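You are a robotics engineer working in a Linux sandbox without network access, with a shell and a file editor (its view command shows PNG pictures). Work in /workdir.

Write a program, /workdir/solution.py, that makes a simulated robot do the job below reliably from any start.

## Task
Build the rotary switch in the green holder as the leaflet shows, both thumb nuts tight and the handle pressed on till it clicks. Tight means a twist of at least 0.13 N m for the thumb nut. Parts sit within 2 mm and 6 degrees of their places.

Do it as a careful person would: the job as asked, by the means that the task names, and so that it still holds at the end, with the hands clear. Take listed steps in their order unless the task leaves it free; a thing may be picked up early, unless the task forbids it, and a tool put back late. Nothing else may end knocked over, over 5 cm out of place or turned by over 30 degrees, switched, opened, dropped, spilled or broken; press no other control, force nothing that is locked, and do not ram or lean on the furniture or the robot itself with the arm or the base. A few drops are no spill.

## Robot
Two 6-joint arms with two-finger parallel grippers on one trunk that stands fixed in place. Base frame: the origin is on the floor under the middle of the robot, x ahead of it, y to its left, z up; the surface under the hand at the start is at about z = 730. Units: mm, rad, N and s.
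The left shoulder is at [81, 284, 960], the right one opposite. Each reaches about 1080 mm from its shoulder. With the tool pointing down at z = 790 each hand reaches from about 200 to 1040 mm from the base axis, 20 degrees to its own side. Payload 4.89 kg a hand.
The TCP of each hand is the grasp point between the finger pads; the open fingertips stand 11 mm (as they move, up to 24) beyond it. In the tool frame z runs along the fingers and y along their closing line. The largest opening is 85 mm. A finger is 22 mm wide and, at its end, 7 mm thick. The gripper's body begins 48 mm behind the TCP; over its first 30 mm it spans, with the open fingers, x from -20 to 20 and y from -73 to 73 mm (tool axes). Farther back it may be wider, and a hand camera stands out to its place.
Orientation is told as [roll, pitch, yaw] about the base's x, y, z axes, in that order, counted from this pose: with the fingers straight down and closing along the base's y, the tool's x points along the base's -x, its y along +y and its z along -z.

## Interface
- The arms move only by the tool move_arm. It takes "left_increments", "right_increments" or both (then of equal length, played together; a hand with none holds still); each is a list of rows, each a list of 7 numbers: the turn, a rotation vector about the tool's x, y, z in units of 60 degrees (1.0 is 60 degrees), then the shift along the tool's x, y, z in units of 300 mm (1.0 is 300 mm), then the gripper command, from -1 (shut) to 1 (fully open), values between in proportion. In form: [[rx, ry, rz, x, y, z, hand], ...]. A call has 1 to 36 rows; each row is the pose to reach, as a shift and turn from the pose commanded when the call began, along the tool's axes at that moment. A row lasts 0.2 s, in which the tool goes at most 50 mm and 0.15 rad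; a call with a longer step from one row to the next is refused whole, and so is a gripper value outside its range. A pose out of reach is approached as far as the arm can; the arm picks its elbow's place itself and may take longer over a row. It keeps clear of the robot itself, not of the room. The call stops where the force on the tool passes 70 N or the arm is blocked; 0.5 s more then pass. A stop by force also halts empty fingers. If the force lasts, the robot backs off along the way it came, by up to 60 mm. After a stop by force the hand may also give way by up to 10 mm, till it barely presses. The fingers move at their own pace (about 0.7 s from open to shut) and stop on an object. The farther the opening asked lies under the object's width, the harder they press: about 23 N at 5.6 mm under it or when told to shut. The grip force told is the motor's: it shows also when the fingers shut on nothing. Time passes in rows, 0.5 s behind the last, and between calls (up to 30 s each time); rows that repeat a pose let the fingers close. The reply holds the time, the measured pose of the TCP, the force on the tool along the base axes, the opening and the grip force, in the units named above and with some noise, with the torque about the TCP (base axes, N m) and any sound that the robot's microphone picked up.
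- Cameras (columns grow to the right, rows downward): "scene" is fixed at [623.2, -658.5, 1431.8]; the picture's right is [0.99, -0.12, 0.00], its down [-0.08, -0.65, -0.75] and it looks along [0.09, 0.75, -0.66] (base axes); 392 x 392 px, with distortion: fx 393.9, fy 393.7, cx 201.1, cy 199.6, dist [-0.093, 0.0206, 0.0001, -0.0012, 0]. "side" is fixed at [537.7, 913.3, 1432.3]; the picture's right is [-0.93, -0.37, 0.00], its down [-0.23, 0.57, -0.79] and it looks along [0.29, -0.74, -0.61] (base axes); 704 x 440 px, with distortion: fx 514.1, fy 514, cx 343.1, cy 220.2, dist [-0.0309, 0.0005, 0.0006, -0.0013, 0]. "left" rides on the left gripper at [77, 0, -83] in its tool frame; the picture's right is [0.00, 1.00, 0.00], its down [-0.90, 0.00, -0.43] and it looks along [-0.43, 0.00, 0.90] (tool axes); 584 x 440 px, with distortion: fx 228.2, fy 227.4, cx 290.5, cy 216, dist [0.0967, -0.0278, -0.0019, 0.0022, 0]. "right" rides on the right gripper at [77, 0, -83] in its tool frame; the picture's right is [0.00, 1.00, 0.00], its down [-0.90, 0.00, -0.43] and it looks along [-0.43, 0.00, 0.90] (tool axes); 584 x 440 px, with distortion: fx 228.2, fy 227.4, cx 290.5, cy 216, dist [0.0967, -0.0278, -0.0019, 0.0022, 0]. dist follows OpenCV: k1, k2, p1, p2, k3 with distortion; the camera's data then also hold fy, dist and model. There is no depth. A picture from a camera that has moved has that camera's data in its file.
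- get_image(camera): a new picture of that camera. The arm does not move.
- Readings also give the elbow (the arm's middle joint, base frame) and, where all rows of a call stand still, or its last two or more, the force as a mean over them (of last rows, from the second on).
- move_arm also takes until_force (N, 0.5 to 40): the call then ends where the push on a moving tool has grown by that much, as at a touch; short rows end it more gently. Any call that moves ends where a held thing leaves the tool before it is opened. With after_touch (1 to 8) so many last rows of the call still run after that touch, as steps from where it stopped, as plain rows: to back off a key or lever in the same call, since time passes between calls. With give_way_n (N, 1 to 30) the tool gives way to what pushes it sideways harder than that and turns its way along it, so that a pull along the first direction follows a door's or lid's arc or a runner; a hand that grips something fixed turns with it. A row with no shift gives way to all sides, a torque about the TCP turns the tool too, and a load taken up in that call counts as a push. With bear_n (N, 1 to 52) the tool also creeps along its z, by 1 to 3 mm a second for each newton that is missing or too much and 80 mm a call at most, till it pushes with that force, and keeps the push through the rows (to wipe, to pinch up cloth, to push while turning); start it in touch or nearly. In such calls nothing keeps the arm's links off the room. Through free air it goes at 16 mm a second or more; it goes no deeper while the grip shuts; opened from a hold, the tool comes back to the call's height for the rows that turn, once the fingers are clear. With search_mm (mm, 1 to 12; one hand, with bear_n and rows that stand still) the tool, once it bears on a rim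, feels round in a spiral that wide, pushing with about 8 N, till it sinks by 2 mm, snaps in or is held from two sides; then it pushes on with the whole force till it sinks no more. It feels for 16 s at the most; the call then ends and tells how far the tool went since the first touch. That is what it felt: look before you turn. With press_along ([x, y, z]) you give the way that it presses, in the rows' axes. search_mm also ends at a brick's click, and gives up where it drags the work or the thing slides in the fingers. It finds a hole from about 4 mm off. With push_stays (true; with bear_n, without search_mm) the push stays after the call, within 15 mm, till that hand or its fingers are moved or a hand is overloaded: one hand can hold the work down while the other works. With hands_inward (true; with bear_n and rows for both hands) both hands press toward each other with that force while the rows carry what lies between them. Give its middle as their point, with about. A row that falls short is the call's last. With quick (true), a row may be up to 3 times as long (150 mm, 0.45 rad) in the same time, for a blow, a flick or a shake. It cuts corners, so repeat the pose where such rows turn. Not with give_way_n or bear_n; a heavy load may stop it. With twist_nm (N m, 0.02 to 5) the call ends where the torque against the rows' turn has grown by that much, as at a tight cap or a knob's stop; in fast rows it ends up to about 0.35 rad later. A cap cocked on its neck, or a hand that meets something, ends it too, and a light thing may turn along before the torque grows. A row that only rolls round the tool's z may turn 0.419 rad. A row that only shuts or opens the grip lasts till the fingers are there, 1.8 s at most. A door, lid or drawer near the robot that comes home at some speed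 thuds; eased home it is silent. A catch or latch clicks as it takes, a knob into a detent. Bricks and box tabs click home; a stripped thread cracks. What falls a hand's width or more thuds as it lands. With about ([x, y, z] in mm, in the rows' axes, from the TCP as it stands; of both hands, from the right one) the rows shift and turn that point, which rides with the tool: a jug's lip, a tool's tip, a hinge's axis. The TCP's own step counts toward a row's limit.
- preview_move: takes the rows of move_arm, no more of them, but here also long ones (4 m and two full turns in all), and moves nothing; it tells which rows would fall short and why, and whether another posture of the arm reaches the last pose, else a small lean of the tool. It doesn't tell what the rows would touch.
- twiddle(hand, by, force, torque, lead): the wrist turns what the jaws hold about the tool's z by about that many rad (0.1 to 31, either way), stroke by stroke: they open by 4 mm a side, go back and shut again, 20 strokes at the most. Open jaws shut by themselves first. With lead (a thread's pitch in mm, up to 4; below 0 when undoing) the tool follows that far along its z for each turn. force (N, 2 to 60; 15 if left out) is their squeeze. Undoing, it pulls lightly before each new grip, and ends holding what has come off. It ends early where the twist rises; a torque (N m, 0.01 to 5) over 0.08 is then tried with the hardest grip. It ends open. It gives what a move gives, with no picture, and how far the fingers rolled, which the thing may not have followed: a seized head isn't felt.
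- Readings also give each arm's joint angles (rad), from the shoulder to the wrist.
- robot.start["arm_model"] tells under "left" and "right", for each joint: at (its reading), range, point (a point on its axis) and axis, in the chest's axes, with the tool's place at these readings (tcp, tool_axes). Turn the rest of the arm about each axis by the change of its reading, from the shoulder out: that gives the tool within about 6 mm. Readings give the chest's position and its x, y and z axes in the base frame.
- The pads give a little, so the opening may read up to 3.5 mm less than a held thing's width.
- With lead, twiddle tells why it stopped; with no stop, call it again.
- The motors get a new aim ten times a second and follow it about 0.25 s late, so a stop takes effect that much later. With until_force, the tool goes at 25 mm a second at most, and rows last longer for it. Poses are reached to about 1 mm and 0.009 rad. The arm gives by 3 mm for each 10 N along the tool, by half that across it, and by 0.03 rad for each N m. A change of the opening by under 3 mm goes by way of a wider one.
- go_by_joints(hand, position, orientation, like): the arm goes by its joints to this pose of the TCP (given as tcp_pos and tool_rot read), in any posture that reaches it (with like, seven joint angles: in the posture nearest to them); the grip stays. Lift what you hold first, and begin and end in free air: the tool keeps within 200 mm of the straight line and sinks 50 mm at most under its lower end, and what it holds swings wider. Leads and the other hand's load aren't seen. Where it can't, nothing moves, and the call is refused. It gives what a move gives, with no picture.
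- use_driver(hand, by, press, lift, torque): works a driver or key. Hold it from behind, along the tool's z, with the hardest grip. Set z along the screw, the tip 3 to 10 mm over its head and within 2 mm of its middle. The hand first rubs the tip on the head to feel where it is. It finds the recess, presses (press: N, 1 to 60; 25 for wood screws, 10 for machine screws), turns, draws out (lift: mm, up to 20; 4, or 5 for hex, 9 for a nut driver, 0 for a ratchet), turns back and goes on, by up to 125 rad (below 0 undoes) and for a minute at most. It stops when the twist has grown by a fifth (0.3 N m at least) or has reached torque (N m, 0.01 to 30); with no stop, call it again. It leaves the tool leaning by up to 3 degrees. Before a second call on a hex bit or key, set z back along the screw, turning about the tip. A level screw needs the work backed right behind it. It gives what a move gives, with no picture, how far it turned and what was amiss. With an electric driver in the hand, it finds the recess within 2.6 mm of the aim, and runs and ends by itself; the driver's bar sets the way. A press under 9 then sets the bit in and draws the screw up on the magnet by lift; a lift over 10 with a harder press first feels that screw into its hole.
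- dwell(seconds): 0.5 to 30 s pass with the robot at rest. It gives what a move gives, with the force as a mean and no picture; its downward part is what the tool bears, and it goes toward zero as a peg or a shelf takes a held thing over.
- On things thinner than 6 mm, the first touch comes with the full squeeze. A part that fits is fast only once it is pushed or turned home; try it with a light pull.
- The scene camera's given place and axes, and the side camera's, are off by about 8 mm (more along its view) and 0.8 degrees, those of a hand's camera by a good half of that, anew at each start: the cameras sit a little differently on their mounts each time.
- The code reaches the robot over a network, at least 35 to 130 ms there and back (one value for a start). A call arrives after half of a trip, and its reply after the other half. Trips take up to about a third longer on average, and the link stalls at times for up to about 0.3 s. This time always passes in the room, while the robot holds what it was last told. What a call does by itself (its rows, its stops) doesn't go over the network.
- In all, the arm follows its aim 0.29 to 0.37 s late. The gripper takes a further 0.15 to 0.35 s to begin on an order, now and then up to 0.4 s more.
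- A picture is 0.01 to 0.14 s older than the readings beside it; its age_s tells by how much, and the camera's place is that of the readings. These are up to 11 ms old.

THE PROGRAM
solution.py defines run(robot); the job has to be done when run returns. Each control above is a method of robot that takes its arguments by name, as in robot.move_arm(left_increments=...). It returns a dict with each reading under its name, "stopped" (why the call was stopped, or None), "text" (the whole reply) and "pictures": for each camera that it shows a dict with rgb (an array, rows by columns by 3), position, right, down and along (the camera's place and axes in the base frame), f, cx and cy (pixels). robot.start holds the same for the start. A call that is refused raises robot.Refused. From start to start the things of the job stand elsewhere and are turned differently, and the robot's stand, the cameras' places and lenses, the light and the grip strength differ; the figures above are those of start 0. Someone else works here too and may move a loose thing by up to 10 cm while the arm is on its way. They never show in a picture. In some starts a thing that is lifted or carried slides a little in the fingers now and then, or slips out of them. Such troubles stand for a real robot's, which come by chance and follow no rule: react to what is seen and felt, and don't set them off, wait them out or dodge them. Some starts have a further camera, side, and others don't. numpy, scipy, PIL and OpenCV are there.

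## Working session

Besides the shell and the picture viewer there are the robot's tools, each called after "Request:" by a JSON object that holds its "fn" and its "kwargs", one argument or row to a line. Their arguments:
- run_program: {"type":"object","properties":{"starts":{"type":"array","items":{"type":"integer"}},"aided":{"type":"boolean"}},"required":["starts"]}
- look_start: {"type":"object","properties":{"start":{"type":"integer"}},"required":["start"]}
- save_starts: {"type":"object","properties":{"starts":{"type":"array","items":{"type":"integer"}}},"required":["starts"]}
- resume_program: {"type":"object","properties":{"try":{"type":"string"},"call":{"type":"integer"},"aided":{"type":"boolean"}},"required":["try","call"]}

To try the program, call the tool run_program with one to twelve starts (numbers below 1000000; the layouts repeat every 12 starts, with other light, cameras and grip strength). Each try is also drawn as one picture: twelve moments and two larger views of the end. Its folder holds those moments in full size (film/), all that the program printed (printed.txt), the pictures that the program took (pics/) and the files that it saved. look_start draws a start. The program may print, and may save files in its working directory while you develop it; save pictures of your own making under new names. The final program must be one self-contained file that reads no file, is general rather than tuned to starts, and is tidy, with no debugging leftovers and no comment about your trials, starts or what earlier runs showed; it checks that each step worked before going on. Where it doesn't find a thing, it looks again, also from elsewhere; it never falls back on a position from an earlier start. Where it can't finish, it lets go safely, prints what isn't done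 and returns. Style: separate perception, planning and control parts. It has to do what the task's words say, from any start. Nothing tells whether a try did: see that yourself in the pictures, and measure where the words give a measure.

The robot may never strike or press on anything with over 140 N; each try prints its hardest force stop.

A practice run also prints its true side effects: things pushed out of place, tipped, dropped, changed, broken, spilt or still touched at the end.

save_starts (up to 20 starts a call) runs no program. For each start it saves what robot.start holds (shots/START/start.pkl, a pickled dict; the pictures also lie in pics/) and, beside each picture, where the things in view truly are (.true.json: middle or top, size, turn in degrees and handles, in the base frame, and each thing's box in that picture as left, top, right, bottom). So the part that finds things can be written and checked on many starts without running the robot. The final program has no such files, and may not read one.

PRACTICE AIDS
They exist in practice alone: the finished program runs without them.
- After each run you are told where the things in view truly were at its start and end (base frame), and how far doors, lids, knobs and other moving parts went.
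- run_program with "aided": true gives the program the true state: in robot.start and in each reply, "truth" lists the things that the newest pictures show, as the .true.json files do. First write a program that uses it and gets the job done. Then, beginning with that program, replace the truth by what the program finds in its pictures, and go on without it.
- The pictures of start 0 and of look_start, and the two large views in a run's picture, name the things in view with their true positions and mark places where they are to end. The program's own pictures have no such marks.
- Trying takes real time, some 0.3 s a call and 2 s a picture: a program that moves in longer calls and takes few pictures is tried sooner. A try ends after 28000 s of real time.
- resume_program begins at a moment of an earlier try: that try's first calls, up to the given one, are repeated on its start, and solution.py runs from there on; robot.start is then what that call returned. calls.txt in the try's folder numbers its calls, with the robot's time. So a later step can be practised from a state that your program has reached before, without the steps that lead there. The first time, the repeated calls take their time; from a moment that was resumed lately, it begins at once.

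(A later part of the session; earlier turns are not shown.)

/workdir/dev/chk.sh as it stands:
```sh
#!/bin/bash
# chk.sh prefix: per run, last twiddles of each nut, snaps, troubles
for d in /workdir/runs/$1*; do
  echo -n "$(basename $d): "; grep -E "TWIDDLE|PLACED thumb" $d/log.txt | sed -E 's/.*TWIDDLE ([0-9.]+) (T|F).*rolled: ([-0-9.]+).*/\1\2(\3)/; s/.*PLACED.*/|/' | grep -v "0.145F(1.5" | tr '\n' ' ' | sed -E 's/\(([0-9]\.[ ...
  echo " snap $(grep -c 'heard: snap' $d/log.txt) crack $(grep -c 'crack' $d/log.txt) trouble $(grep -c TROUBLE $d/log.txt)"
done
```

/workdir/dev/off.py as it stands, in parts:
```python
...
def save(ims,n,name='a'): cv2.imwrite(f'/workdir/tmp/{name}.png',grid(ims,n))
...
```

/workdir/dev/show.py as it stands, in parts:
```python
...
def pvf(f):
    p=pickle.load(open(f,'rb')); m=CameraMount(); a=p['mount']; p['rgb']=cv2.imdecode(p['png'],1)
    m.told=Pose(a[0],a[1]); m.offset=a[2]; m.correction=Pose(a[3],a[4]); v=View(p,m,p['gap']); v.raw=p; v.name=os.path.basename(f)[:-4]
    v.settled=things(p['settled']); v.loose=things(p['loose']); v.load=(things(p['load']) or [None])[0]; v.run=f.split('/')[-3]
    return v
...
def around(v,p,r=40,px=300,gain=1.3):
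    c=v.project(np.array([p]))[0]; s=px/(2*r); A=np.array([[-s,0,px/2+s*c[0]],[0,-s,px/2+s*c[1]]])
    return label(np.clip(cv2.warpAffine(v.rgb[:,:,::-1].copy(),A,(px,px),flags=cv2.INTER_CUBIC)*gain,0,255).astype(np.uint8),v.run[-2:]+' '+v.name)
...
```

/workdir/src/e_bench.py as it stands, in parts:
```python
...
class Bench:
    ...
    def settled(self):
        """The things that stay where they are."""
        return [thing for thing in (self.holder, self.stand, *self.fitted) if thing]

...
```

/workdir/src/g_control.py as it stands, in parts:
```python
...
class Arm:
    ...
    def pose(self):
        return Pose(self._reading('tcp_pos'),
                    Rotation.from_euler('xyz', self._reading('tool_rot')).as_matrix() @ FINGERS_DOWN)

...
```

```bash
cd /workdir/dev; ./chk.sh 030; ls /workdir/runs/030_start11010; for d in /workdir/runs/030*; do echo == $d; cat $d/printed.txt | tail -12; done
```

```text
030_start11004: 0.145T(0.62) 0.22F(1.50) 0.27F(1.50) 0.145T(0.15) | 0.145T(0.62) 0.22T(1.23) 0.27F(1.50) 0.145T(0.14) |  snap 1 crack 0 trouble 0
030_start11005: 0.145T(0.15) 0.22T(0.50) 0.27T(0.0) 0.145T(0.15) | 0.145T(0.15) 0.22T(0.15) 0.27T(1.1) 0.145T(0.01) |  snap 1 crack 0 trouble 2
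030_start11006: 0.145T(0.01) 0.22T(0.15) 0.27T(0.92) 0.145T(0.01) | 0.145T(0.62) 0.22T(0.01) 0.27T(0.17) 0.145T(0.34) |  snap 1 crack 0 trouble 7
030_start11007: 0.145T(0.01) 0.22T(0.31) 0.27T(0.90) 0.145T(0.0) | 0.145T(0.68) 0.22T(0.48) 0.27T(0.14) 0.145T(0.01) |  snap 1 crack 0 trouble 1
030_start11008: 0.145T(0.27) 0.22T(0.92) 0.27T(0.69) 0.145T(0.0) | 0.145T(0.62) 0.22T(0.0) 0.27T(0.20) 0.145T(0.12) |  snap 1 crack 0 trouble 2
030_start11009: 0.145T(0.33) 0.22T(0.01) 0.27T(0.10) 0.145T(0.15) | 0.145T(0.62) 0.22T(0.01) 0.27T(0.26) 0.145T(0.34) |  snap 1 crack 0 trouble 4
030_start11010: 0.145T(0.62) 0.22T(1.22) 0.27F(1.50) 0.145T(0.14) | 0.145T(0.82) 0.22T(0.08) 0.27F(1.50) 0.145T(0.14) |  snap 1 crack 0 trouble 7
030_start11011: 0.145T(0.14) 0.22T(0.14) 0.27T(0.52) 0.145T(0.01) | 0.145T(0.62) 0.22T(0.14) 0.27T(0.29) 0.145T(0.34) |  snap 1 crack 0 trouble 3
030_start11012: 0.145T(0.01) 0.22T(0.15) 0.27F(1.50) 0.145T(0.15) | 0.145T(0.0) 0.22T(0.01) 0.27F(1.50) 0.145T(0.0) |  snap 1 crack 0 trouble 3
030_start11013: 0.145T(0.62) 0.22T(0.01) 0.27T(0.17) 0.145T(0.33) | 0.145T(0.15) 0.22T(0.94) 0.27T(0.68) 0.145T(0.01) |  snap 1 crack 0 trouble 0
030_start11014: 0.145T(0.14) 0.22T(0.31) 0.27T(0.14) 0.145T(0.14) | 0.145T(0.0) 0.22T(0.14) 0.27T(0.31) 0.145T(0.0) |  snap 1 crack 0 trouble 0
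030_start11015: 0.145T(0.0) 0.22T(0.15) 0.27F(1.50) 0.145T(0.34) | 0.145T(0.62) 0.22T(1.25) 0.27F(1.50) 0.145T(0.01) |  snap 1 crack 0 trouble 0
calls.txt
film
film.png
log.txt
pics
printed.txt
solution.py
v
== /workdir/runs/030_start11004
== /workdir/runs/030_start11005
bridge 1: the right hand did not get through (it fell short)
bridge 6: the fingers shut to 17.7 mm on the bridge
== /workdir/runs/030_start11006
deck 1: the deck left the fingers
deck 1: the deck left the fingers
deck 3: the deck left the fingers
deck 3: the deck left the fingers
marking plate: the marking plate left the fingers
marking plate: the marking plate left the fingers
marking plate: the marking plate left the fingers
== /workdir/runs/030_start11007
handle: the handle left the fingers
== /workdir/runs/030_start11008
red cam: the red cam left the fingers
deck 2: the deck 2 does not go into its seat
== /workdir/runs/030_start11009
spindle: the spindle left the fingers
deck 3: the deck left the fingers
thumb nut 1: the thumb nut left the fingers
marking plate: the marking plate left the fingers
== /workdir/runs/030_start11010
deck 1: the deck left the fingers
deck 1: the deck left the fingers
deck 2: the deck left the fingers
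deck 3: the deck left the fingers
bridge 6: the bridge left the fingers
bridge 6: the bridge left the fingers
marking plate: the marking plate left the fingers
== /workdir/runs/030_start11011
bridge 3: the bridge left the fingers
bridge 3: the bridge left the fingers
thumb nut 1: the right hand cannot settle on its place
== /workdir/runs/030_start11012
bridge 2: the bridge left the fingers
deck 3: the deck left the fingers
blue cam: the blue cam left the fingers
== /workdir/runs/030_start11013
== /workdir/runs/030_start11014
== /workdir/runs/030_start11015
```

```bash
cd /workdir/dev; cat hl.sh; ./hl.sh 030_start11010 "STEP bridge 6" 70
```

```text
#!/bin/bash
# hl.sh run pattern nlines [occurrence] : high-level lines only
awk -v p="$2" -v k="${4:-1}" '$0~p{c++} c>=k' /workdir/runs/$1*/log.txt | grep -v -E "^\S+ \S+     |STEP" | sed -E "s/ +/ /g; s/\[ /[/g; s/ cpu [0-9]+//; s/'//g; s/^\[[0-9]+ /[/; s/([0-9]{2,})\.[0-9] /\1 /g; s/([0-9]{2,})\.[0-9]?\]/\1]/g; s/\. / /g" | cut -c1-${W:-190} | head -$3
[1455] TAKE bridge [904 -178 735] yaw 85 tilt 0 sc 0.70 right w 9.0 open 31 lean [0.01 0.16] cost 3.8
[1463] SEEN (bridge, [0.26 0.45 0 ] [-0 0 0.88], 0.71)
[1470] PUT [570 -85 730 ] yaw 90 tilt 0 True
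[1470] TROUBLE the bridge left the fingers
[1476] RECOVER
[1479] SEARCH bridge [570 -85 751 ] yaw 90 tilt 0 sc 1.00
[1509] FALLEN 5 [bridge [658 54 804] yaw 93 tilt 0 sc 0.55, bridge [580 -133 734] yaw 109 tilt 90 sc 0.55, bridge [617 45 810] yaw 89 tilt 180 sc 0.49]
[1559] EXAMINE bridge [580 -133 734] yaw 109 tilt 90 sc 0.55 -> bridge [580 -133 734] yaw -70 tilt 90 sc 0.53
[1559] FOUND bridge [580 -133 734] yaw -70 tilt 90 sc 0.53 merit 0.50
[1559] TAKE bridge [580 -133 734] yaw -70 tilt 90 sc 0.53 right w 15 open 30 lean [0.75 0.27] cost 12.0
[1580] PUT [550 -125 732] yaw 90 tilt 0 False
[1580] TROUBLE the bridge left the fingers
[1584] RECOVER
[1587] SEARCH bridge [560 -130 771] yaw 42 tilt 43 sc 1.00
[1615] FALLEN 5 [bridge [658 54 804] yaw 92 tilt 0 sc 0.58, bridge [612 -143 737] yaw -110 tilt 90 sc 0.49, bridge [618 46 808] yaw 89 tilt 180 sc 0.47]
[1666] EXAMINE bridge [612 -143 737] yaw -110 tilt 90 sc 0.49 -> bridge [612 -142 737] yaw -119 tilt 90 sc 0.51
[1666] FOUND bridge [612 -142 737] yaw -119 tilt 90 sc 0.51 merit 0.48
[1666] TAKE bridge [612 -142 737] yaw -119 tilt 90 sc 0.51 right w 9.0 open 17 lean [-0.74 0.31] cost 6.5
[1689] PUT [570 -85 730 ] yaw 90 tilt 0 False
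[1728] EXAMINE bridge [570 -85 735] yaw 90 tilt 0 sc 1.00 -> bridge [570 -84 735] yaw 90 tilt 0 sc 0.70
[1728] TAKE bridge [570 -84 735] yaw 90 tilt 0 sc 0.70 right w 16 open 38 lean [-0 -0.] cost 0.1
[1740] SEEN (bridge, [-0.15 0.19 0 ] [-0 -0 -0.12], 0.77)
[1761] PLACED bridge [0.03 0.07 -0.4 ] [-0.88 -0.11 0.67] 0.64
[1761] TAKE front plate [428 135 738] yaw 30 tilt 0 sc 0.71 right w 56 open 78 lean [0 0.] cost 0.1
[1766] SEEN (front plate, [0.45 0.18 -0 ] [-0 0 0.05], 0.71)
[1792] PLACED front plate [0.16 0.08 0.1 ] [-0.04 0.45 -0.3 ] 0.66
[1792] TAKE thumb nut [596 -162 736 ] yaw -0 tilt 0 sc 0.70 right w 17 open 39 lean [-0 0.] cost 0.0
[1798] SEEN (thumb nut, [0.71 0.08 0 ] [-0 0 0.01], 0.68)
[1917] TWIDDLE 0.145 False [640 24 843] roll -0.456 gap 26 fingers rolled: 1.501 | strokes: 2 []
[1926] TWIDDLE 0.145 False [639 24 842] roll -0.454 gap 26 fingers rolled: 1.501 | strokes: 2 []
[1937] TWIDDLE 0.145 False [640 24 843] roll -0.456 gap 25 fingers rolled: 1.501 | strokes: 2 []
[1946] TWIDDLE 0.145 False [640 24 843 ] roll -0.456 gap 25 fingers rolled: 1.501 | strokes: 2 []
[1956] TWIDDLE 0.145 False [640 24 842] roll -0.456 gap 25 fingers rolled: 1.501 | strokes: 2 []
[1972] TWIDDLE 0.145 True [639 24 842] roll -1.888 gap 26 fingers rolled: 0.628 | strokes: 2 | stopped: the twist at the wrist rose to the torque asked for []
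[1993] TWIDDLE 0.22 True [639 23 843] roll -0.944 gap 27 fingers rolled: 1.222 | strokes: 2 | stopped: the twist at the wrist rose to the torque asked for []
[2012] TWIDDLE 0.27 False [640 24 843 ] roll -0.356 gap 26 fingers rolled: 1.501 | strokes: 3 []
[2026] TWIDDLE 0.145 True [639 24 843] roll -1.731 gap 26 fingers rolled: 0.14 | strokes: 2 | stopped: the twist at the wrist rose to the torque asked for []
[2033] PLACED thumb nut [1.05 -0.03 -0.24] [0.98 0.33 0 ] 0.7
[2033] TAKE thumb nut [561 121 736 ] yaw 1 tilt 0 sc 0.69 right w 17 open 39 lean [-0 0.] cost 0.1
[2041] SEEN (thumb nut, [0.25 0.09 0 ] [0 0 -0.04], 0.64)
[2165] TWIDDLE 0.145 False [640 85 844 ] roll -0.375 gap 26 fingers rolled: 1.501 | strokes: 2 []
[2175] TWIDDLE 0.145 False [640 86 844] roll -0.379 gap 25 fingers rolled: 1.501 | strokes: 2 []
[2185] TWIDDLE 0.145 False [639 85 844] roll -0.374 gap 26 fingers rolled: 1.501 | strokes: 2 []
[2195] TWIDDLE 0.145 False [640 85 844] roll -0.38 gap 26 fingers rolled: 1.501 | strokes: 2 []
[2213] TWIDDLE 0.145 True [639 86 844] roll -1.112 gap 26 fingers rolled: 0.82 | strokes: 2 | stopped: the twist at the wrist rose to the torque asked for []
[2228] TWIDDLE 0.22 True [640 85 844 ] roll -1.676 gap 26 fingers rolled: 0.087 | strokes: 2 | stopped: the twist at the wrist rose to the torque asked for []
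[2247] TWIDDLE 0.27 False [640 86 844] roll -0.237 gap 26 fingers rolled: 1.501 | strokes: 3 []
[2262] TWIDDLE 0.145 True [640 85 844] roll -1.593 gap 27 fingers rolled: 0.14 | strokes: 2 | stopped: the twist at the wrist rose to the torque asked for []
[2268] PLACED thumb nut [0.7 0.08 -1.34] [0.16 1.2 0.03] 0.7
[2268] TAKE marking plate [719 261 733] yaw 92 tilt 0 sc 0.78 left w 52 open 74 lean [-0 0.] cost 1.0
[2285] SEEN (marking plate, [0.22 -0.18 -0 ] [-0 -0 0.01], 0.78)
[2291] TROUBLE the marking plate left the fingers
[2293] RECOVER
[2296] SEARCH marking plate [719 260 747] yaw -88 tilt 0 sc 1.00
[2345] FALLEN 1 [marking plate [712 261 733] yaw 90 tilt 0 sc 0.76]
[2383] EXAMINE marking plate [712 261 733] yaw 90 tilt 0 sc 0.76 -> marking plate [712 261 733] yaw 90 tilt 0 sc 0.75
[2383] FOUND marking plate [712 261 733] yaw 90 tilt 0 sc 0.75 merit 0.75
[2383] TAKE marking plate [712 261 733] yaw 90 tilt 0 sc 0.75 left w 52 open 74 lean [-0 -0.] cost 0.3
[2395] SEEN (marking plate, [0.35 0.15 -0 ] [0 0 -0.01], 0.77)
[2417] PLACED marking plate [-0.27 -0.12 0.15] [0.07 -0.31 0.2 ] 0.77
[2417] TAKE handle [765 177 742] yaw 88 tilt 0 sc 0.66 left w 13 open 35 lean [0 -0.] cost 0.3
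[2422] SEEN (handle, [0.19 -0.19 0 ] [-0 0 -1.78], 0.58)
[2446] PLACED handle [1.41 0.11 -1.28] [0.26 1.17 -0.13] 0.58
```

View /workdir/runs/030_start11010/film.png

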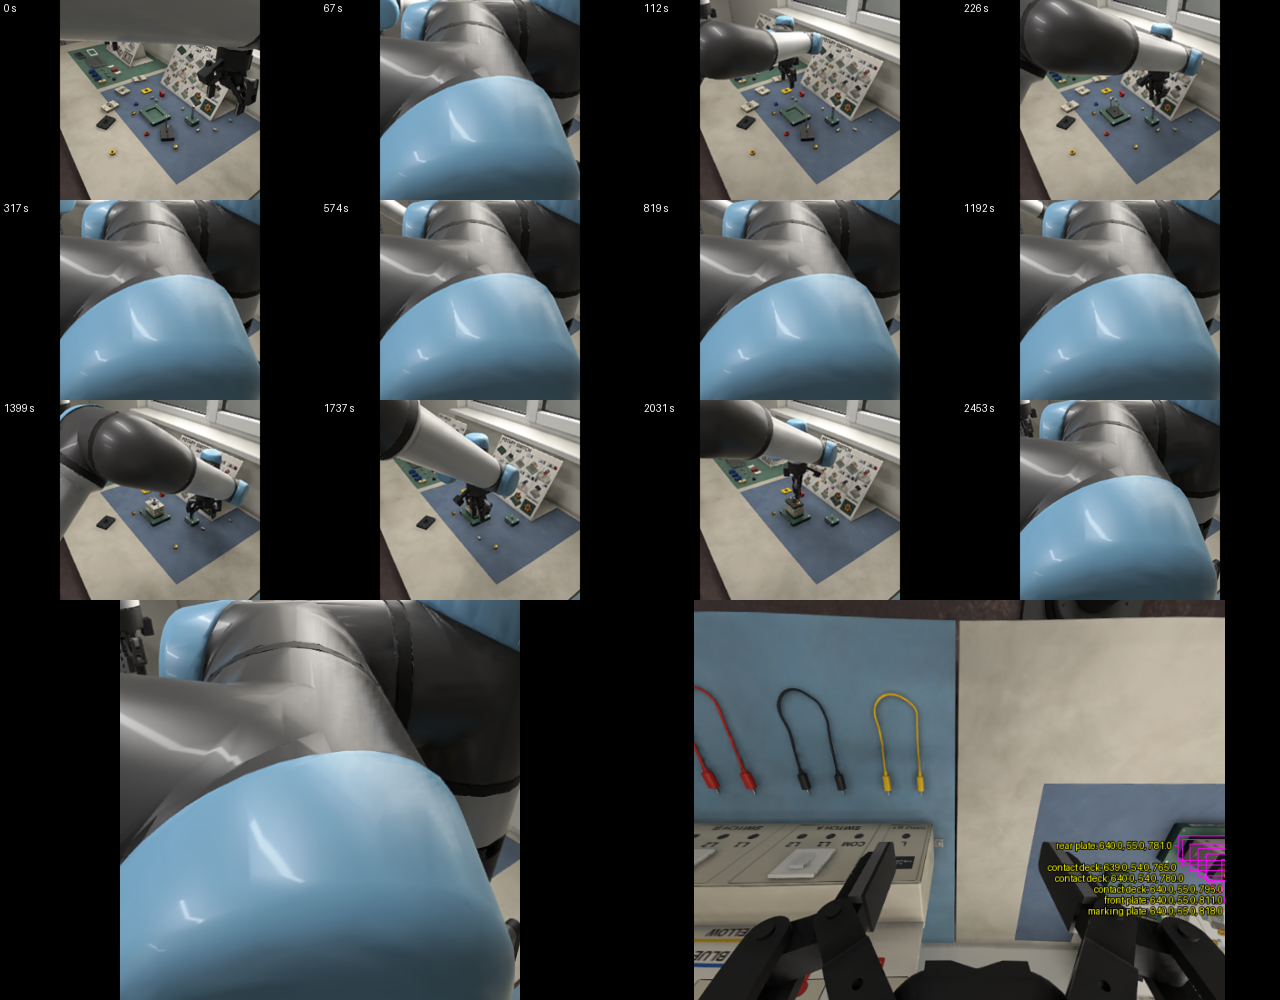

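```bash
cd /workdir/dev; ./hl.sh 030_start11006 "STEP deck 1" 24; echo; ./hl.sh 030_start11006 "STEP deck 3" 24; echo; ./hl.sh 030_start11006 "STEP marking" 30; cat show.py | head -80
```

```text
[268] TAKE deck [572 352 737] yaw 46 tilt 0 sc 0.73 left w 56 open 78 lean [-0 -0.] cost 0.1
[274] SEEN (deck, [0.57 -0.45 0 ] [-0 0 -0.03], 0.74)
[284] TROUBLE the deck left the fingers
[288] RECOVER
[291] SEARCH deck [599 229 765] yaw -10 tilt 0 sc 1.00
[316] FALLEN 3 [deck [589 287 737] yaw 18 tilt 0 sc 0.71, deck [565 279 737] yaw 18 tilt 0 sc 0.21, deck [743 432 737] yaw -0 tilt 180 sc 0.10]
[354] EXAMINE deck [589 287 737] yaw 18 tilt 0 sc 0.71 -> deck [589 287 737] yaw 18 tilt 0 sc 0.69
[354] FOUND deck [589 287 737] yaw 18 tilt 0 sc 0.69 merit 0.66
[354] TAKE deck [589 287 737] yaw 18 tilt 0 sc 0.69 left w 56 open 78 lean [-0 0.] cost 0.1
[367] SEEN (deck, [0.06 0.23 -0 ] [-0 0 -0.04], 0.76)
[375] TROUBLE the deck left the fingers
[379] RECOVER
[382] SEARCH deck [628 109 857] yaw -65 tilt 0 sc 1.00
[415] FALLEN 1 [deck [708 175 746] yaw 104 tilt 169 sc 0.62]
[464] EXAMINE deck [708 175 746] yaw 104 tilt 169 sc 0.62 -> deck [708 175 746] yaw 105 tilt 169 sc 0.67
[464] FOUND deck [708 175 746] yaw 105 tilt 169 sc 0.67 merit 0.66
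[464] TAKE deck [708 175 746] yaw 105 tilt 169 sc 0.67 left w 56 open 78 lean [0.26 -0.76] cost 21.5
[498] PUT [570 242 767] yaw 90 tilt 79 False
[538] EXAMINE deck [570 235 768] yaw 90 tilt 79 sc 1.00 -> deck [569 235 737] yaw -90 tilt 180 sc 0.15
[538] SEARCH deck [570 235 768] yaw 90 tilt 79 sc 1.00
[570] FALLEN 5 [deck [569 181 737] yaw 90 tilt 180 sc 0.69, deck [541 410 758 ] yaw -0 tilt 90 sc 0.24, deck [569 235 737] yaw -90 tilt 180 sc 0.18]
[615] EXAMINE deck [569 181 737] yaw 90 tilt 180 sc 0.69 -> deck [569 181 737] yaw 90 tilt 180 sc 0.67
[615] FOUND deck [569 181 737] yaw 90 tilt 180 sc 0.67 merit 0.69
[615] TAKE deck [569 181 737] yaw 90 tilt 180 sc 0.67 left w 75 open 85 lean [0.8 0 ] cost 20.3

[1080] TAKE deck [830 441 737] yaw 80 tilt 0 sc 0.59 left w 56 open 78 lean [0 -0.] cost 0.9
[1111] SEEN (deck, [0.29 -0.13 -0 ] [0 -0 -0.07], 0.77)
[1122] TROUBLE the deck left the fingers
[1128] RECOVER
[1130] SEARCH deck [663 102 855] yaw -69 tilt 0 sc 1.00
[1176] FALLEN 2 [deck [739 150 744 ] yaw 126 tilt 171 sc 0.58, deck [663 97 784] yaw 117 tilt 90 sc 0.10]
[1208] EXAMINE deck [739 150 744 ] yaw 126 tilt 171 sc 0.58 -> deck [740 150 744] yaw 126 tilt 171 sc 0.69
[1208] FOUND deck [740 150 744] yaw 126 tilt 171 sc 0.69 merit 0.67
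[1208] TAKE deck [740 150 744] yaw 126 tilt 171 sc 0.69 left w 56 open 78 lean [0.55 -0.59] cost 21.4
[1233] PUT [410 87 767] yaw -90 tilt 84 False
[1271] EXAMINE deck [410 95 768] yaw -90 tilt 84 sc 1.00 -> deck [409 90 737] yaw 90 tilt 180 sc 0.14
[1271] SEARCH deck [410 95 768] yaw -90 tilt 84 sc 1.00
[1321] FALLEN 5 [deck [409 144 737] yaw 90 tilt 180 sc 0.70, deck [409 122 737] yaw 90 tilt 180 sc 0.29, deck [465 145 737] yaw 90 tilt 180 sc 0.20]
[1362] EXAMINE deck [409 144 737] yaw 90 tilt 180 sc 0.70 -> deck [409 144 737] yaw 90 tilt 180 sc 0.62
[1362] FOUND deck [409 144 737] yaw 90 tilt 180 sc 0.62 merit 0.67
[1362] TAKE deck [409 144 737] yaw 90 tilt 180 sc 0.62 left w 75 open 85 lean [-0.8 0 ] cost 20.3
[1385] PUT [410 87 758 ] yaw -180 tilt 88 False
[1385] TROUBLE the deck left the fingers
[1388] RECOVER
[1392] SEARCH deck [410 126 800] yaw 124 tilt 135 sc 1.00
[1434] FALLEN 7 [deck [394 153 737] yaw 116 tilt 180 sc 0.68, deck [404 133 737] yaw 116 tilt 180 sc 0.27, deck [523 410 767] yaw 59 tilt 87 sc 0.23]
[1478] EXAMINE deck [394 153 737] yaw 116 tilt 180 sc 0.68 -> deck [394 153 737] yaw 116 tilt 180 sc 0.65
[1478] FOUND deck [394 153 737] yaw 116 tilt 180 sc 0.65 merit 0.67
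[1478] TAKE deck [394 153 737] yaw 116 tilt 180 sc 0.65 left w 56 open 78 lean [-0.35 0.72] cost 20.3

[2388] TAKE marking plate [539 66 733] yaw 105 tilt 0 sc 0.77 right w 40 open 62 lean [-0 0.] cost 2.1
[2397] SEEN (marking plate, [-0.19 0.67 -0 ] [0 -0 -0.02], 0.75)
[2404] TROUBLE the marking plate left the fingers
[2406] RECOVER
[2409] SEARCH marking plate [540 68 748] yaw -74 tilt 0 sc 1.00
[2445] FALLEN 2 [marking plate [540 67 733] yaw -76 tilt 0 sc 0.74, marking plate [533 63 744] yaw -76 tilt 36 sc 0.14]
[2483] EXAMINE marking plate [540 67 733] yaw -76 tilt 0 sc 0.74 -> marking plate [540 67 733] yaw -76 tilt 0 sc 0.76
[2483] FOUND marking plate [540 67 733] yaw -76 tilt 0 sc 0.76 merit 0.75
[2483] TAKE marking plate [540 67 733] yaw -76 tilt 0 sc 0.76 left w 40 open 62 lean [-0 0.] cost 2.1
[2494] SEEN (marking plate, [-0.02 0.25 0 ] [-0 -0 0.08], 0.8)
[2503] PUT [450 75 730 ] yaw 90 tilt 0 True
[2503] TROUBLE the marking plate left the fingers
[2509] RECOVER
[2512] SEARCH marking plate [470 72 765] yaw 139 tilt 0 sc 1.00
[2558] FALLEN 1 [marking plate [478 71 733] yaw 154 tilt 0 sc 0.71]
[2593] EXAMINE marking plate [478 71 733] yaw 154 tilt 0 sc 0.71 -> marking plate [478 71 733] yaw 154 tilt 0 sc 0.71
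[2593] FOUND marking plate [478 71 733] yaw 154 tilt 0 sc 0.71 merit 0.70
[2593] TAKE marking plate [478 71 733] yaw 154 tilt 0 sc 0.71 left w 52 open 74 lean [-0 -0.] cost 0.0
[2602] SEEN (marking plate, [0.42 0.1 0 ] [0 0 0.04], 0.76)
[2609] TROUBLE the marking plate left the fingers
[2613] RECOVER
[2615] SEARCH marking plate [586 57 852] yaw -69 tilt 0 sc 1.00
[2662] FALLEN 1 [marking plate [529 66 733] yaw 134 tilt 0 sc 0.75]
[2699] EXAMINE marking plate [529 66 733] yaw 134 tilt 0 sc 0.75 -> marking plate [529 66 733] yaw 134 tilt 0 sc 0.75
[2699] FOUND marking plate [529 66 733] yaw 134 tilt 0 sc 0.75 merit 0.75
[2699] TAKE marking plate [529 66 733] yaw 134 tilt 0 sc 0.75 left w 52 open 74 lean [-0 -0.] cost 0.1
[2709] SEEN (marking plate, [0.34 0.37 0 ] [0 0 0.03], 0.78)
[2732] PLACED marking plate [-0.65 0.16 -0.45] [0.02 0.18 -0.2 ] 0.78
[2732] TAKE handle [774 -165 742] yaw 65 tilt 0 sc 0.60 right w 13 open 35 lean [0 -0.] cost 0.9
[2749] SEEN (handle, [0.23 -0.03 0 ] [0 0 0.36], 0.55)
from off import *
ALL={s.name:s for s in (*SHAPES.values(),HOLDER,STAND)}
def things(L): return [Thing(ALL.get(n) or next(s for s in EVERY if s.name==n),Pose(p,R),sc) for n,p,R,sc in L or []]
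EVERY=[v for v in globals().values() if isinstance(v,Shape)]
def pvf(f):
    p=pickle.load(open(f,'rb')); m=CameraMount(); a=p['mount']; p['rgb']=cv2.imdecode(p['png'],1)
    m.told=Pose(a[0],a[1]); m.offset=a[2]; m.correction=Pose(a[3],a[4]); v=View(p,m,p['gap']); v.raw=p; v.name=os.path.basename(f)[:-4]
    v.settled=things(p['settled']); v.loose=things(p['loose']); v.load=(things(p['load']) or [None])[0]; v.run=f.split('/')[-3]
    return v
def pvs(run,name): return [pvf(f) for f in sorted(glob.glob(f'/workdir/runs/{run}*/v/{name}*.pkl'))]
def pv(run,name): return pvs(run,name)[0]
def crop(v,z=2,box=(170,140,410,380),gain=1.3):
    im=v.rgb[box[1]:box[3],box[0]:box[2],::-1][::-1,::-1]
    return label(np.ascontiguousarray(np.clip(cv2.resize(im,None,fx=z,fy=z,interpolation=cv2.INTER_CUBIC)*gain,0,255).astype(np.uint8)),v.run[-2:]+' '+v.name)
def around(v,p,r=40,px=300,gain=1.3):
    c=v.project(np.array([p]))[0]; s=px/(2*r); A=np.array([[-s,0,px/2+s*c[0]],[0,-s,px/2+s*c[1]]])
    return label(np.clip(cv2.warpAffine(v.rgb[:,:,::-1].copy(),A,(px,px),flags=cv2.INTER_CUBIC)*gain,0,255).astype(np.uint8),v.run[-2:]+' '+v.name)
if __name__=='__main__':
    save([crop(v,1.6) for a in sys.argv[1:] for v in pvs(*a.split('/'))],4)
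def bench_of(v,drop_last=True):
    B=Bench(v.settled[0],Thing(LEAFLET,Pose(v.raw['leaflet'],LEAFLET_AXES))); B.stand=v.settled[1]; B.fitted=v.settled[2:]; B.loose=v.loose[:-1] if drop_last else list(v.loose); return B
def ft(t): return t and f'{t.shape.name} {t.middle.round(1)} yaw {np.degrees(t.pose.yaw):.0f} tilt {np.degrees(t.pose.tilt):.0f} sc {t.score:.2f}'
```

```bash
cd /workdir/dev; ./hl.sh 030_start11008 "STEP deck 2" 24; echo; ./hl.sh 030_start11011 "STEP thumb nut 1" 14; echo; ./hl.sh 030_start11005 "STEP bridge 1" 10;  ./hl.sh 030_start11005 "STEP bridge 6" 16; ls /workdir/runs/030_start11010/v | tail -5; ls /workdir/runs/030_start11010/pics | tail -5; cat x_log.py | head -120
```

```text
[546] TAKE deck [875 302 737] yaw 117 tilt 0 sc 0.71 left w 56 open 78 lean [-0 -0.] cost 0.9
[565] SEEN (deck, [-0.14 -0.26 -0 ] [0 -0 0.09], 0.75)
[610] TROUBLE the deck 2 does not go into its seat
[610] RECOVER
[613] PUT [540 -45 730 ] yaw 90 tilt 0 False
[653] EXAMINE deck [540 -45 737] yaw 90 tilt 0 sc 1.00 -> deck [541 -47 737] yaw 90 tilt 0 sc 0.67
[685] EXAMINE bridge [771 -46 773] yaw -90 tilt 0 sc 1.00 -> bridge [771 -46 774] yaw -91 tilt 0 sc 0.59
[726] EXAMINE bridge [808 -46 773] yaw 90 tilt 0 sc 1.00 -> bridge [809 -46 774 ] yaw 89 tilt 0 sc 0.59
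[755] EXAMINE red cam [790 -45 773] yaw 90 tilt 0 sc 1.00 -> red cam [791 -45 774 ] yaw 90 tilt 0 sc 0.55
[755] TAKE deck [541 -47 737] yaw 90 tilt 0 sc 0.67 left w 56 open 78 lean [0 0.] cost 0.2
[771] SEEN (deck, [-0.07 -0.09 0 ] [0 -0 0.02], 0.69)
[802] PLACED deck [-0.09 0.92 0.32] [-0.19 -0.27 0.01] 0.73
[802] TAKE yellow cam [1046 -315 735] yaw 36 tilt 0 sc 0.64 right w 21 open 44 lean [0.39 0.28] cost 8.4
[822] SEEN (yellow cam, [-0.19 0.35 0 ] [-0 -0 -1.26], 0.71)
[832] PUT [720 -245 730 ] yaw 90 tilt 0 True
[842] TAKE yellow cam [720 -245 735] yaw 90 tilt 0 sc 1.00 right w 19 open 41 lean [-0 -0.] cost 0.0
[848] SEEN (yellow cam, [0.89 1.94 0 ] [0 -0 0.38], 0.77)
[887] PLACED yellow cam [0.41 -0.59 -0.11] [0.53 0.2 0.71] 0.68
[887] TAKE bridge [838 -273 735] yaw 57 tilt 0 sc 0.69 right w 16 open 30 lean [0 -0.] cost 1.7
[894] SEEN (bridge, [-0.18 -0.1 0 ] [-0 0 -0.79], 0.73)
[943] PLACED bridge [0.39 -0.13 -0.47] [-0.94 -0.34 1.58] 0.22
[971] EXAMINE bridge [808 -46 788] yaw 90 tilt 0 sc 1.00 -> bridge [810 -43 788] yaw 90 tilt 0 sc 0.54
[971] TAKE bridge [853 -147 735] yaw 84 tilt 0 sc 0.68 right w 16 open 38 lean [-0 0.] cost 0.6
[987] SEEN (bridge, [4.3 2.67 -0 ] [-0 -0 0.82], 0.75)

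[1623] TAKE thumb nut [796 -227 736 ] yaw 1 tilt 0 sc 0.64 right w 17 open 39 lean [0 0.] cost 0.7
[1642] SEEN (thumb nut, [0.09 0.06 -0 ] [0 0 0.91], 0.63)
[1666] TROUBLE the right hand cannot settle on its place
[1666] RECOVER
[1673] PUT [600 -15 730 ] yaw 90 tilt 0 False
[1709] EXAMINE thumb nut [600 -15 736 ] yaw 90 tilt 0 sc 1.00 -> thumb nut [599 -14 736 ] yaw 90 tilt 0 sc 0.53
[1709] TAKE thumb nut [599 -14 736 ] yaw 90 tilt 0 sc 0.53 right w 17 open 39 lean [-0 -0.] cost 0.0
[1717] SEEN (thumb nut, [0.28 0.17 0 ] [0 0 -2.54], 0.38)
[1845] TWIDDLE 0.145 False [790 -25 844] roll -0.585 gap 27 fingers rolled: 1.501 | strokes: 2 []
[1854] TWIDDLE 0.145 False [789 -26 844] roll -0.583 gap 25 fingers rolled: 1.501 | strokes: 2 []
[1864] TWIDDLE 0.145 False [789 -26 844] roll -0.588 gap 25 fingers rolled: 1.501 | strokes: 2 []
[1874] TWIDDLE 0.145 False [790 -25 843] roll -0.586 gap 25 fingers rolled: 1.501 | strokes: 2 []
[1888] TWIDDLE 0.145 True [790 -26 845 ] roll -1.71 gap 26 fingers rolled: 0.14 | strokes: 2 | stopped: the twist at the wrist rose to the torque asked for []
[1904] TWIDDLE 0.22 True [790 -26 845 ] roll -1.618 gap 26 fingers rolled: 0.14 | strokes: 2 | stopped: the twist at the wrist rose to the torque asked for []

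[394] TAKE bridge [701 -62 735] yaw 3 tilt 0 sc 0.71 left w 16 open 38 lean [-0 -0.] cost 0.9
[404] TROUBLE the right hand did not get through (it fell short)
[404] RECOVER
[407] TAKE bridge [701 -62 735] yaw 3 tilt 0 sc 0.71 left w 16 open 38 lean [-0 -0.] cost 0.9
[420] SEEN (bridge, [0.26 0.3 -0 ] [0 -0 0.81], 0.73)
[466] PLACED bridge [0.94 -0.2 0.98] [2.31 -0.11 0.81] 0.46
[486] EXAMINE bridge [810 53 773] yaw 90 tilt 0 sc 1.00 -> bridge [808 54 774 ] yaw 90 tilt 0 sc 0.54
[486] TAKE bridge [728 -146 735] yaw 75 tilt 0 sc 0.70 left w 16 open 38 lean [0 -0.] cost 0.1
[504] SEEN (bridge, [-0.2 0.26 0 ] [0 -0 -0.33], 0.56)
[529] PLACED bridge [-0.06 0.64 0.24] [1.19 0.14 0.48] 0.63
[856] TAKE bridge [752 -310 735] yaw -53 tilt 0 sc 0.54 right w 16 open 38 lean [-0 -0.] cost 0.8
[873] SEEN (bridge, [-0.74 0.87 0 ] [-0 -0 3.18], 0.47)
[881] TROUBLE the fingers shut to 17 mm on the bridge
[881] RECOVER
[884] SEARCH bridge [753 -309 735] yaw -50 tilt 0 sc 0.47
[931] FALLEN 9 [bridge [769 48 809] yaw 89 tilt 180 sc 0.49, bridge [754 -309 735] yaw -36 tilt 0 sc 0.48, bridge [758 -300 734] yaw 178 tilt 90 sc 0.48]
[982] EXAMINE bridge [754 -309 735] yaw -36 tilt 0 sc 0.48 -> bridge [754 -308 735] yaw 144 tilt 0 sc 0.59
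[982] FOUND bridge [754 -308 735] yaw 144 tilt 0 sc 0.59 merit 0.47
[982] TAKE bridge [754 -308 735] yaw 144 tilt 0 sc 0.59 right w 16 open 38 lean [-0 -0.] cost 0.2
[991] SEEN (bridge, [0.14 0.47 0 ] [-0 -0 -0.86], 0.56)
[1020] PLACED bridge [0.27 -0.08 -0.01] [-1.67 -0.33 -0.14] 0.44
[1020] TAKE front plate [887 172 738] yaw 91 tilt 0 sc 0.68 left w 56 open 78 lean [-0 -0.] cost 1.0
[1039] SEEN (front plate, [0.25 0.03 -0 ] [-0 0 0.04], 0.67)
[1069] PLACED front plate [1.28 -0.61 -0.22] [-0.15 0.04 0.35] 0.55
[1069] TAKE thumb nut [860 -228 736 ] yaw 0 tilt 0 sc 0.64 right w 17 open 39 lean [-0 -0.] cost 0.7
[1088] SEEN (thumb nut, [1.24 -0.69 -0 ] [0 0 -0.75], 0.63)
190_markingplate_examine.pkl
191_markingplate_look_at.pkl
192_markingplate_confirm.pkl
193_handle_look_at.pkl
194_handle_confirm.pkl
862_left.png
864_left.json
864_left.png
878_left.json
878_left.png
import pickle,os,sys,time,traceback
np.set_printoptions(suppress=True,precision=2,linewidth=250)
LOG=open('log.txt','w'); STATE={'n':0,'t':0.0,'step':'setup','calls':0}
START=int(os.getcwd().split('start')[-1])
def log(*a): LOG.write(f"[{STATE['calls']} {STATE['t']:.0f}] "+' '.join(str(x) for x in a)+'\n'); LOG.flush()
def fp(p): return f'{p.p.round(1)} yaw {np.degrees(p.yaw):.0f} tilt {np.degrees(p.tilt):.0f}'
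def ft(t): return t and f'{t.shape.name} {t.middle.round(1)} yaw {np.degrees(t.pose.yaw):.0f} tilt {np.degrees(t.pose.tilt):.0f} sc {t.score:.2f}'
def dpose(a,b):
    d=a.inverse()@b; return f'{d.p} {np.degrees(turn_vector(d.R))}'
def wrapm(cls,name,before=None,after=None):
    f=getattr(cls,name)
    def g(self,*a,**k):
        if before: before(self,*a,**k)
        r=f(self,*a,**k)
        if after: after(self,r,*a,**k)
        return r
    setattr(cls,name,g)
def brief(a):
    t=a.readings['text']; extra=[l for l in t.split('\n') if not l.startswith(('left_','right_','time','chest','left joints','right joints'))]
    e=' '.join(extra).replace('the force on the tool changed by as much as was asked; the commanded pose now lies on the row\'s line, as far along as the tool got','force')
    return f"p {a.pose.p} F {a.force} T {a._reading('torque')} gap {a.gap} {a._reading('finger_force')} {e[:400]}"
_send0=Arm._send
def _send(self,poses,**o):
    try: return _send0(self,poses,**o)
    finally:
        STATE['t']=self.readings['time']; STATE['calls']+=1
        who=[f.name for f in traceback.extract_stack()[-8:-1] if f.name not in ('g','move','go','_send')]
        log('    ',self.side[0],'/'.join(who[-2:]),len(poses),{k:v for k,v in o.items() if k!='press_along'} or '',brief(self))
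Arm._send=_send
def flat(t):
    if isinstance(t,dict): return [t] if 'name' in t else [x for v in t.values() for x in flat(v)]
    return [x for v in t for x in flat(v)] if isinstance(t,(list,tuple)) else []
def _look(self):
    rep=self.robot.get_image(camera=self.side); pic=rep['pictures'][self.side]; STATE['truth']=flat(rep.get('truth')); STATE['n']+=1; STATE['calls']+=1
    who=[f.name for f in traceback.extract_stack()[-5:-1] if f.name not in ('g','view','<listcomp>','_look_again')][-1].strip('_')
    name=f"{STATE['n']:03d}_{STATE['step'].replace(' ','')}_{who}"; m=self.mount
    d={k:v for k,v in pic.items() if k!='rgb'}; d['png']=cv2.imencode('.png',pic['rgb'])[1]
    b=STATE.get('team') and STATE['team'].bench
    th=lambda L:[(t.shape.name,t.pose.p,t.pose.R,t.score) for t in L]
    os.makedirs('v',exist_ok=True)
    pickle.dump(dict(d,tcp=self.pose.p,R=self.pose.R,gap=self.gap,side=self.side,mount=[m.told.p,m.told.R,m.offset,m.correction.p,m.correction.R],
        truth=STATE['truth'],load=self.load and th([self.load]),settled=b and th(b.settled),loose=b and th(b.loose),leaflet=b and b.leaflet.pose.p),open(f'v/{name}.pkl','wb'))
    log('     LOOK',name); v=View(pic,self.mount,self.gap); STATE['view']=v
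    return v
Arm.look=_look
wrapm(Team,'__init__',after=lambda s,r,*a:STATE.update(team=s))
def _b(s): STATE['step']=s.step.name; log('STEP',s.step.name,'cpu',round(time.process_time()))
wrapm(Builder,'_advance',_b)
def _t(s,part,pick):
    tool=pick.source@pick.hold.tool
    log(' TAKE',ft(part),pick.side,f'w {pick.hold.width:.1f} open {pick.opening:.0f} lean',yaw_and_lean(tool.R)[1],f'cost {pick.cost:.1f} cpu',round(time.process_time()))
wrapm(Builder,'_take',_t)
wrapm(Builder,'_put_down',lambda s,place,sure:log(' PUT',fp(place),sure))
wrapm(Builder,'_recover',lambda s:log(' RECOVER'))
wrapm(Builder,'_height_over',after=lambda s,r,seat:log('     over',(s.arm.pose@s.arm.load.pose).p-seat.p))
wrapm(Scout,'look_at',after=lambda s,r,part:log('  SEEN',r and (r.shape.name,dpose(part.pose,r.pose),round(r.score,2))))
def true_near(t):
    c=[x for x in STATE.get('truth') or [] if t.shape.name in x['name'] and 'centre' in x and 'stand' not in x['name']]
    x=min(c,key=lambda x:norm(np.array(x['centre'])-t.middle),default=None)
    return x and f"TRUE d {(np.array(x['centre'])-t.middle).round().astype(int)} tilt {x.get('tilt')}"
wrapm(Scout,'examine',after=lambda s,r,t:log("  EXAMINE",ft(t),'->',ft(best_of(r)),true_near(best_of(r) or t) or '','cpu',round(time.process_time())))
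wrapm(Scout,'search',lambda s,lost:log(' SEARCH',ft(lost)))
wrapm(Scout,'_find_newcomer',after=lambda s,r,*a:log('  FOUND',ft(r[0]),f'merit {r[1]:.2f}'))
_nv=Bench.novelty
def _nov(s,t,*a):
    r=_nv(s,t,*a)
    if t.score>.4 and not hasattr(t,'logged'): t.logged=1; log('      nov',ft(t),round(r,2))
    return r
Bench.novelty=_nov
_bb=Builder.build
def _build(s):
    try: _bb(s)
    except Exception: log('EXC',traceback.format_exc()); raise
Builder.build=_build
wrapm(Scout,'_calibrate',after=lambda s,r:log(' CAL',fp(r),s.team.arm.mount.correction.p,np.degrees(turn_vector(s.team.arm.mount.correction.R))))
_ti=Trouble.__init__
def _tr(s,m,*a): _ti(s,m,*a); log(' TROUBLE',m)
Trouble.__init__=_tr
def _n(s,r,*a):
    if s.fitted: return log(' STOCK again',len(s.loose),ft(s.loose[-1]) if s.loose else '')
    log(' STOCK leaflet',s.leaflet.pose.p-s.holder.pose.p,round(s.leaflet.score,2),'stand',s.stand and fp(s.stand.pose),len(s.loose))
    for t in s.loose: log('      ',ft(t))
wrapm(Bench,'take_stock',after=_n)
_ff=find_fallen
def find_fallen(*a):
    r=_ff(*a); log('  FALLEN',len(r),[ft(t) for t in r[:3]],'cpu',round(time.process_time())); return r
_sp=seated_pose
def seated_pose(views,thing,settled):
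    r=_sp(views,thing,settled); log('  PLACED',thing.shape.name,dpose(thing.pose,r.pose),round(r.score,2)); return r
def _tw(s,r,angle,torque):
    STATE['t']=s.readings['time']; STATE['calls']+=1; t=s.readings['text']
    log('  TWIDDLE',torque,r,s.pose.p,'roll',s._reading('joint angles')[-1],'gap',s.gap,t[t.find('fingers rolled'):].replace('\n',' | '),re.findall('heard:.*',t))
wrapm(Arm,'twiddle',after=_tw)
```

```bash
cd /workdir/dev; cat > t_end.py <<'E'
from show import *
pre=sys.argv[1]
ims=[]
for d in sorted(glob.glob(f'/workdir/runs/{pre}*')):
    for pat in sys.argv[2:]:
        fs=sorted(glob.glob(f'{d}/v/*_{pat}_confirm.pkl'))
        if not fs: continue
        v=pvf(fs[-1]); h=v.settled[0].pose.p
        im=around(v,np.array([h[0],h[1],805 if 'handle' not in pat else 820]),r=75,px=260)
        ims.append(im)
save(ims,6)
E
python t_end.py 030 bridge6 handle
```

```text
(no output)
```

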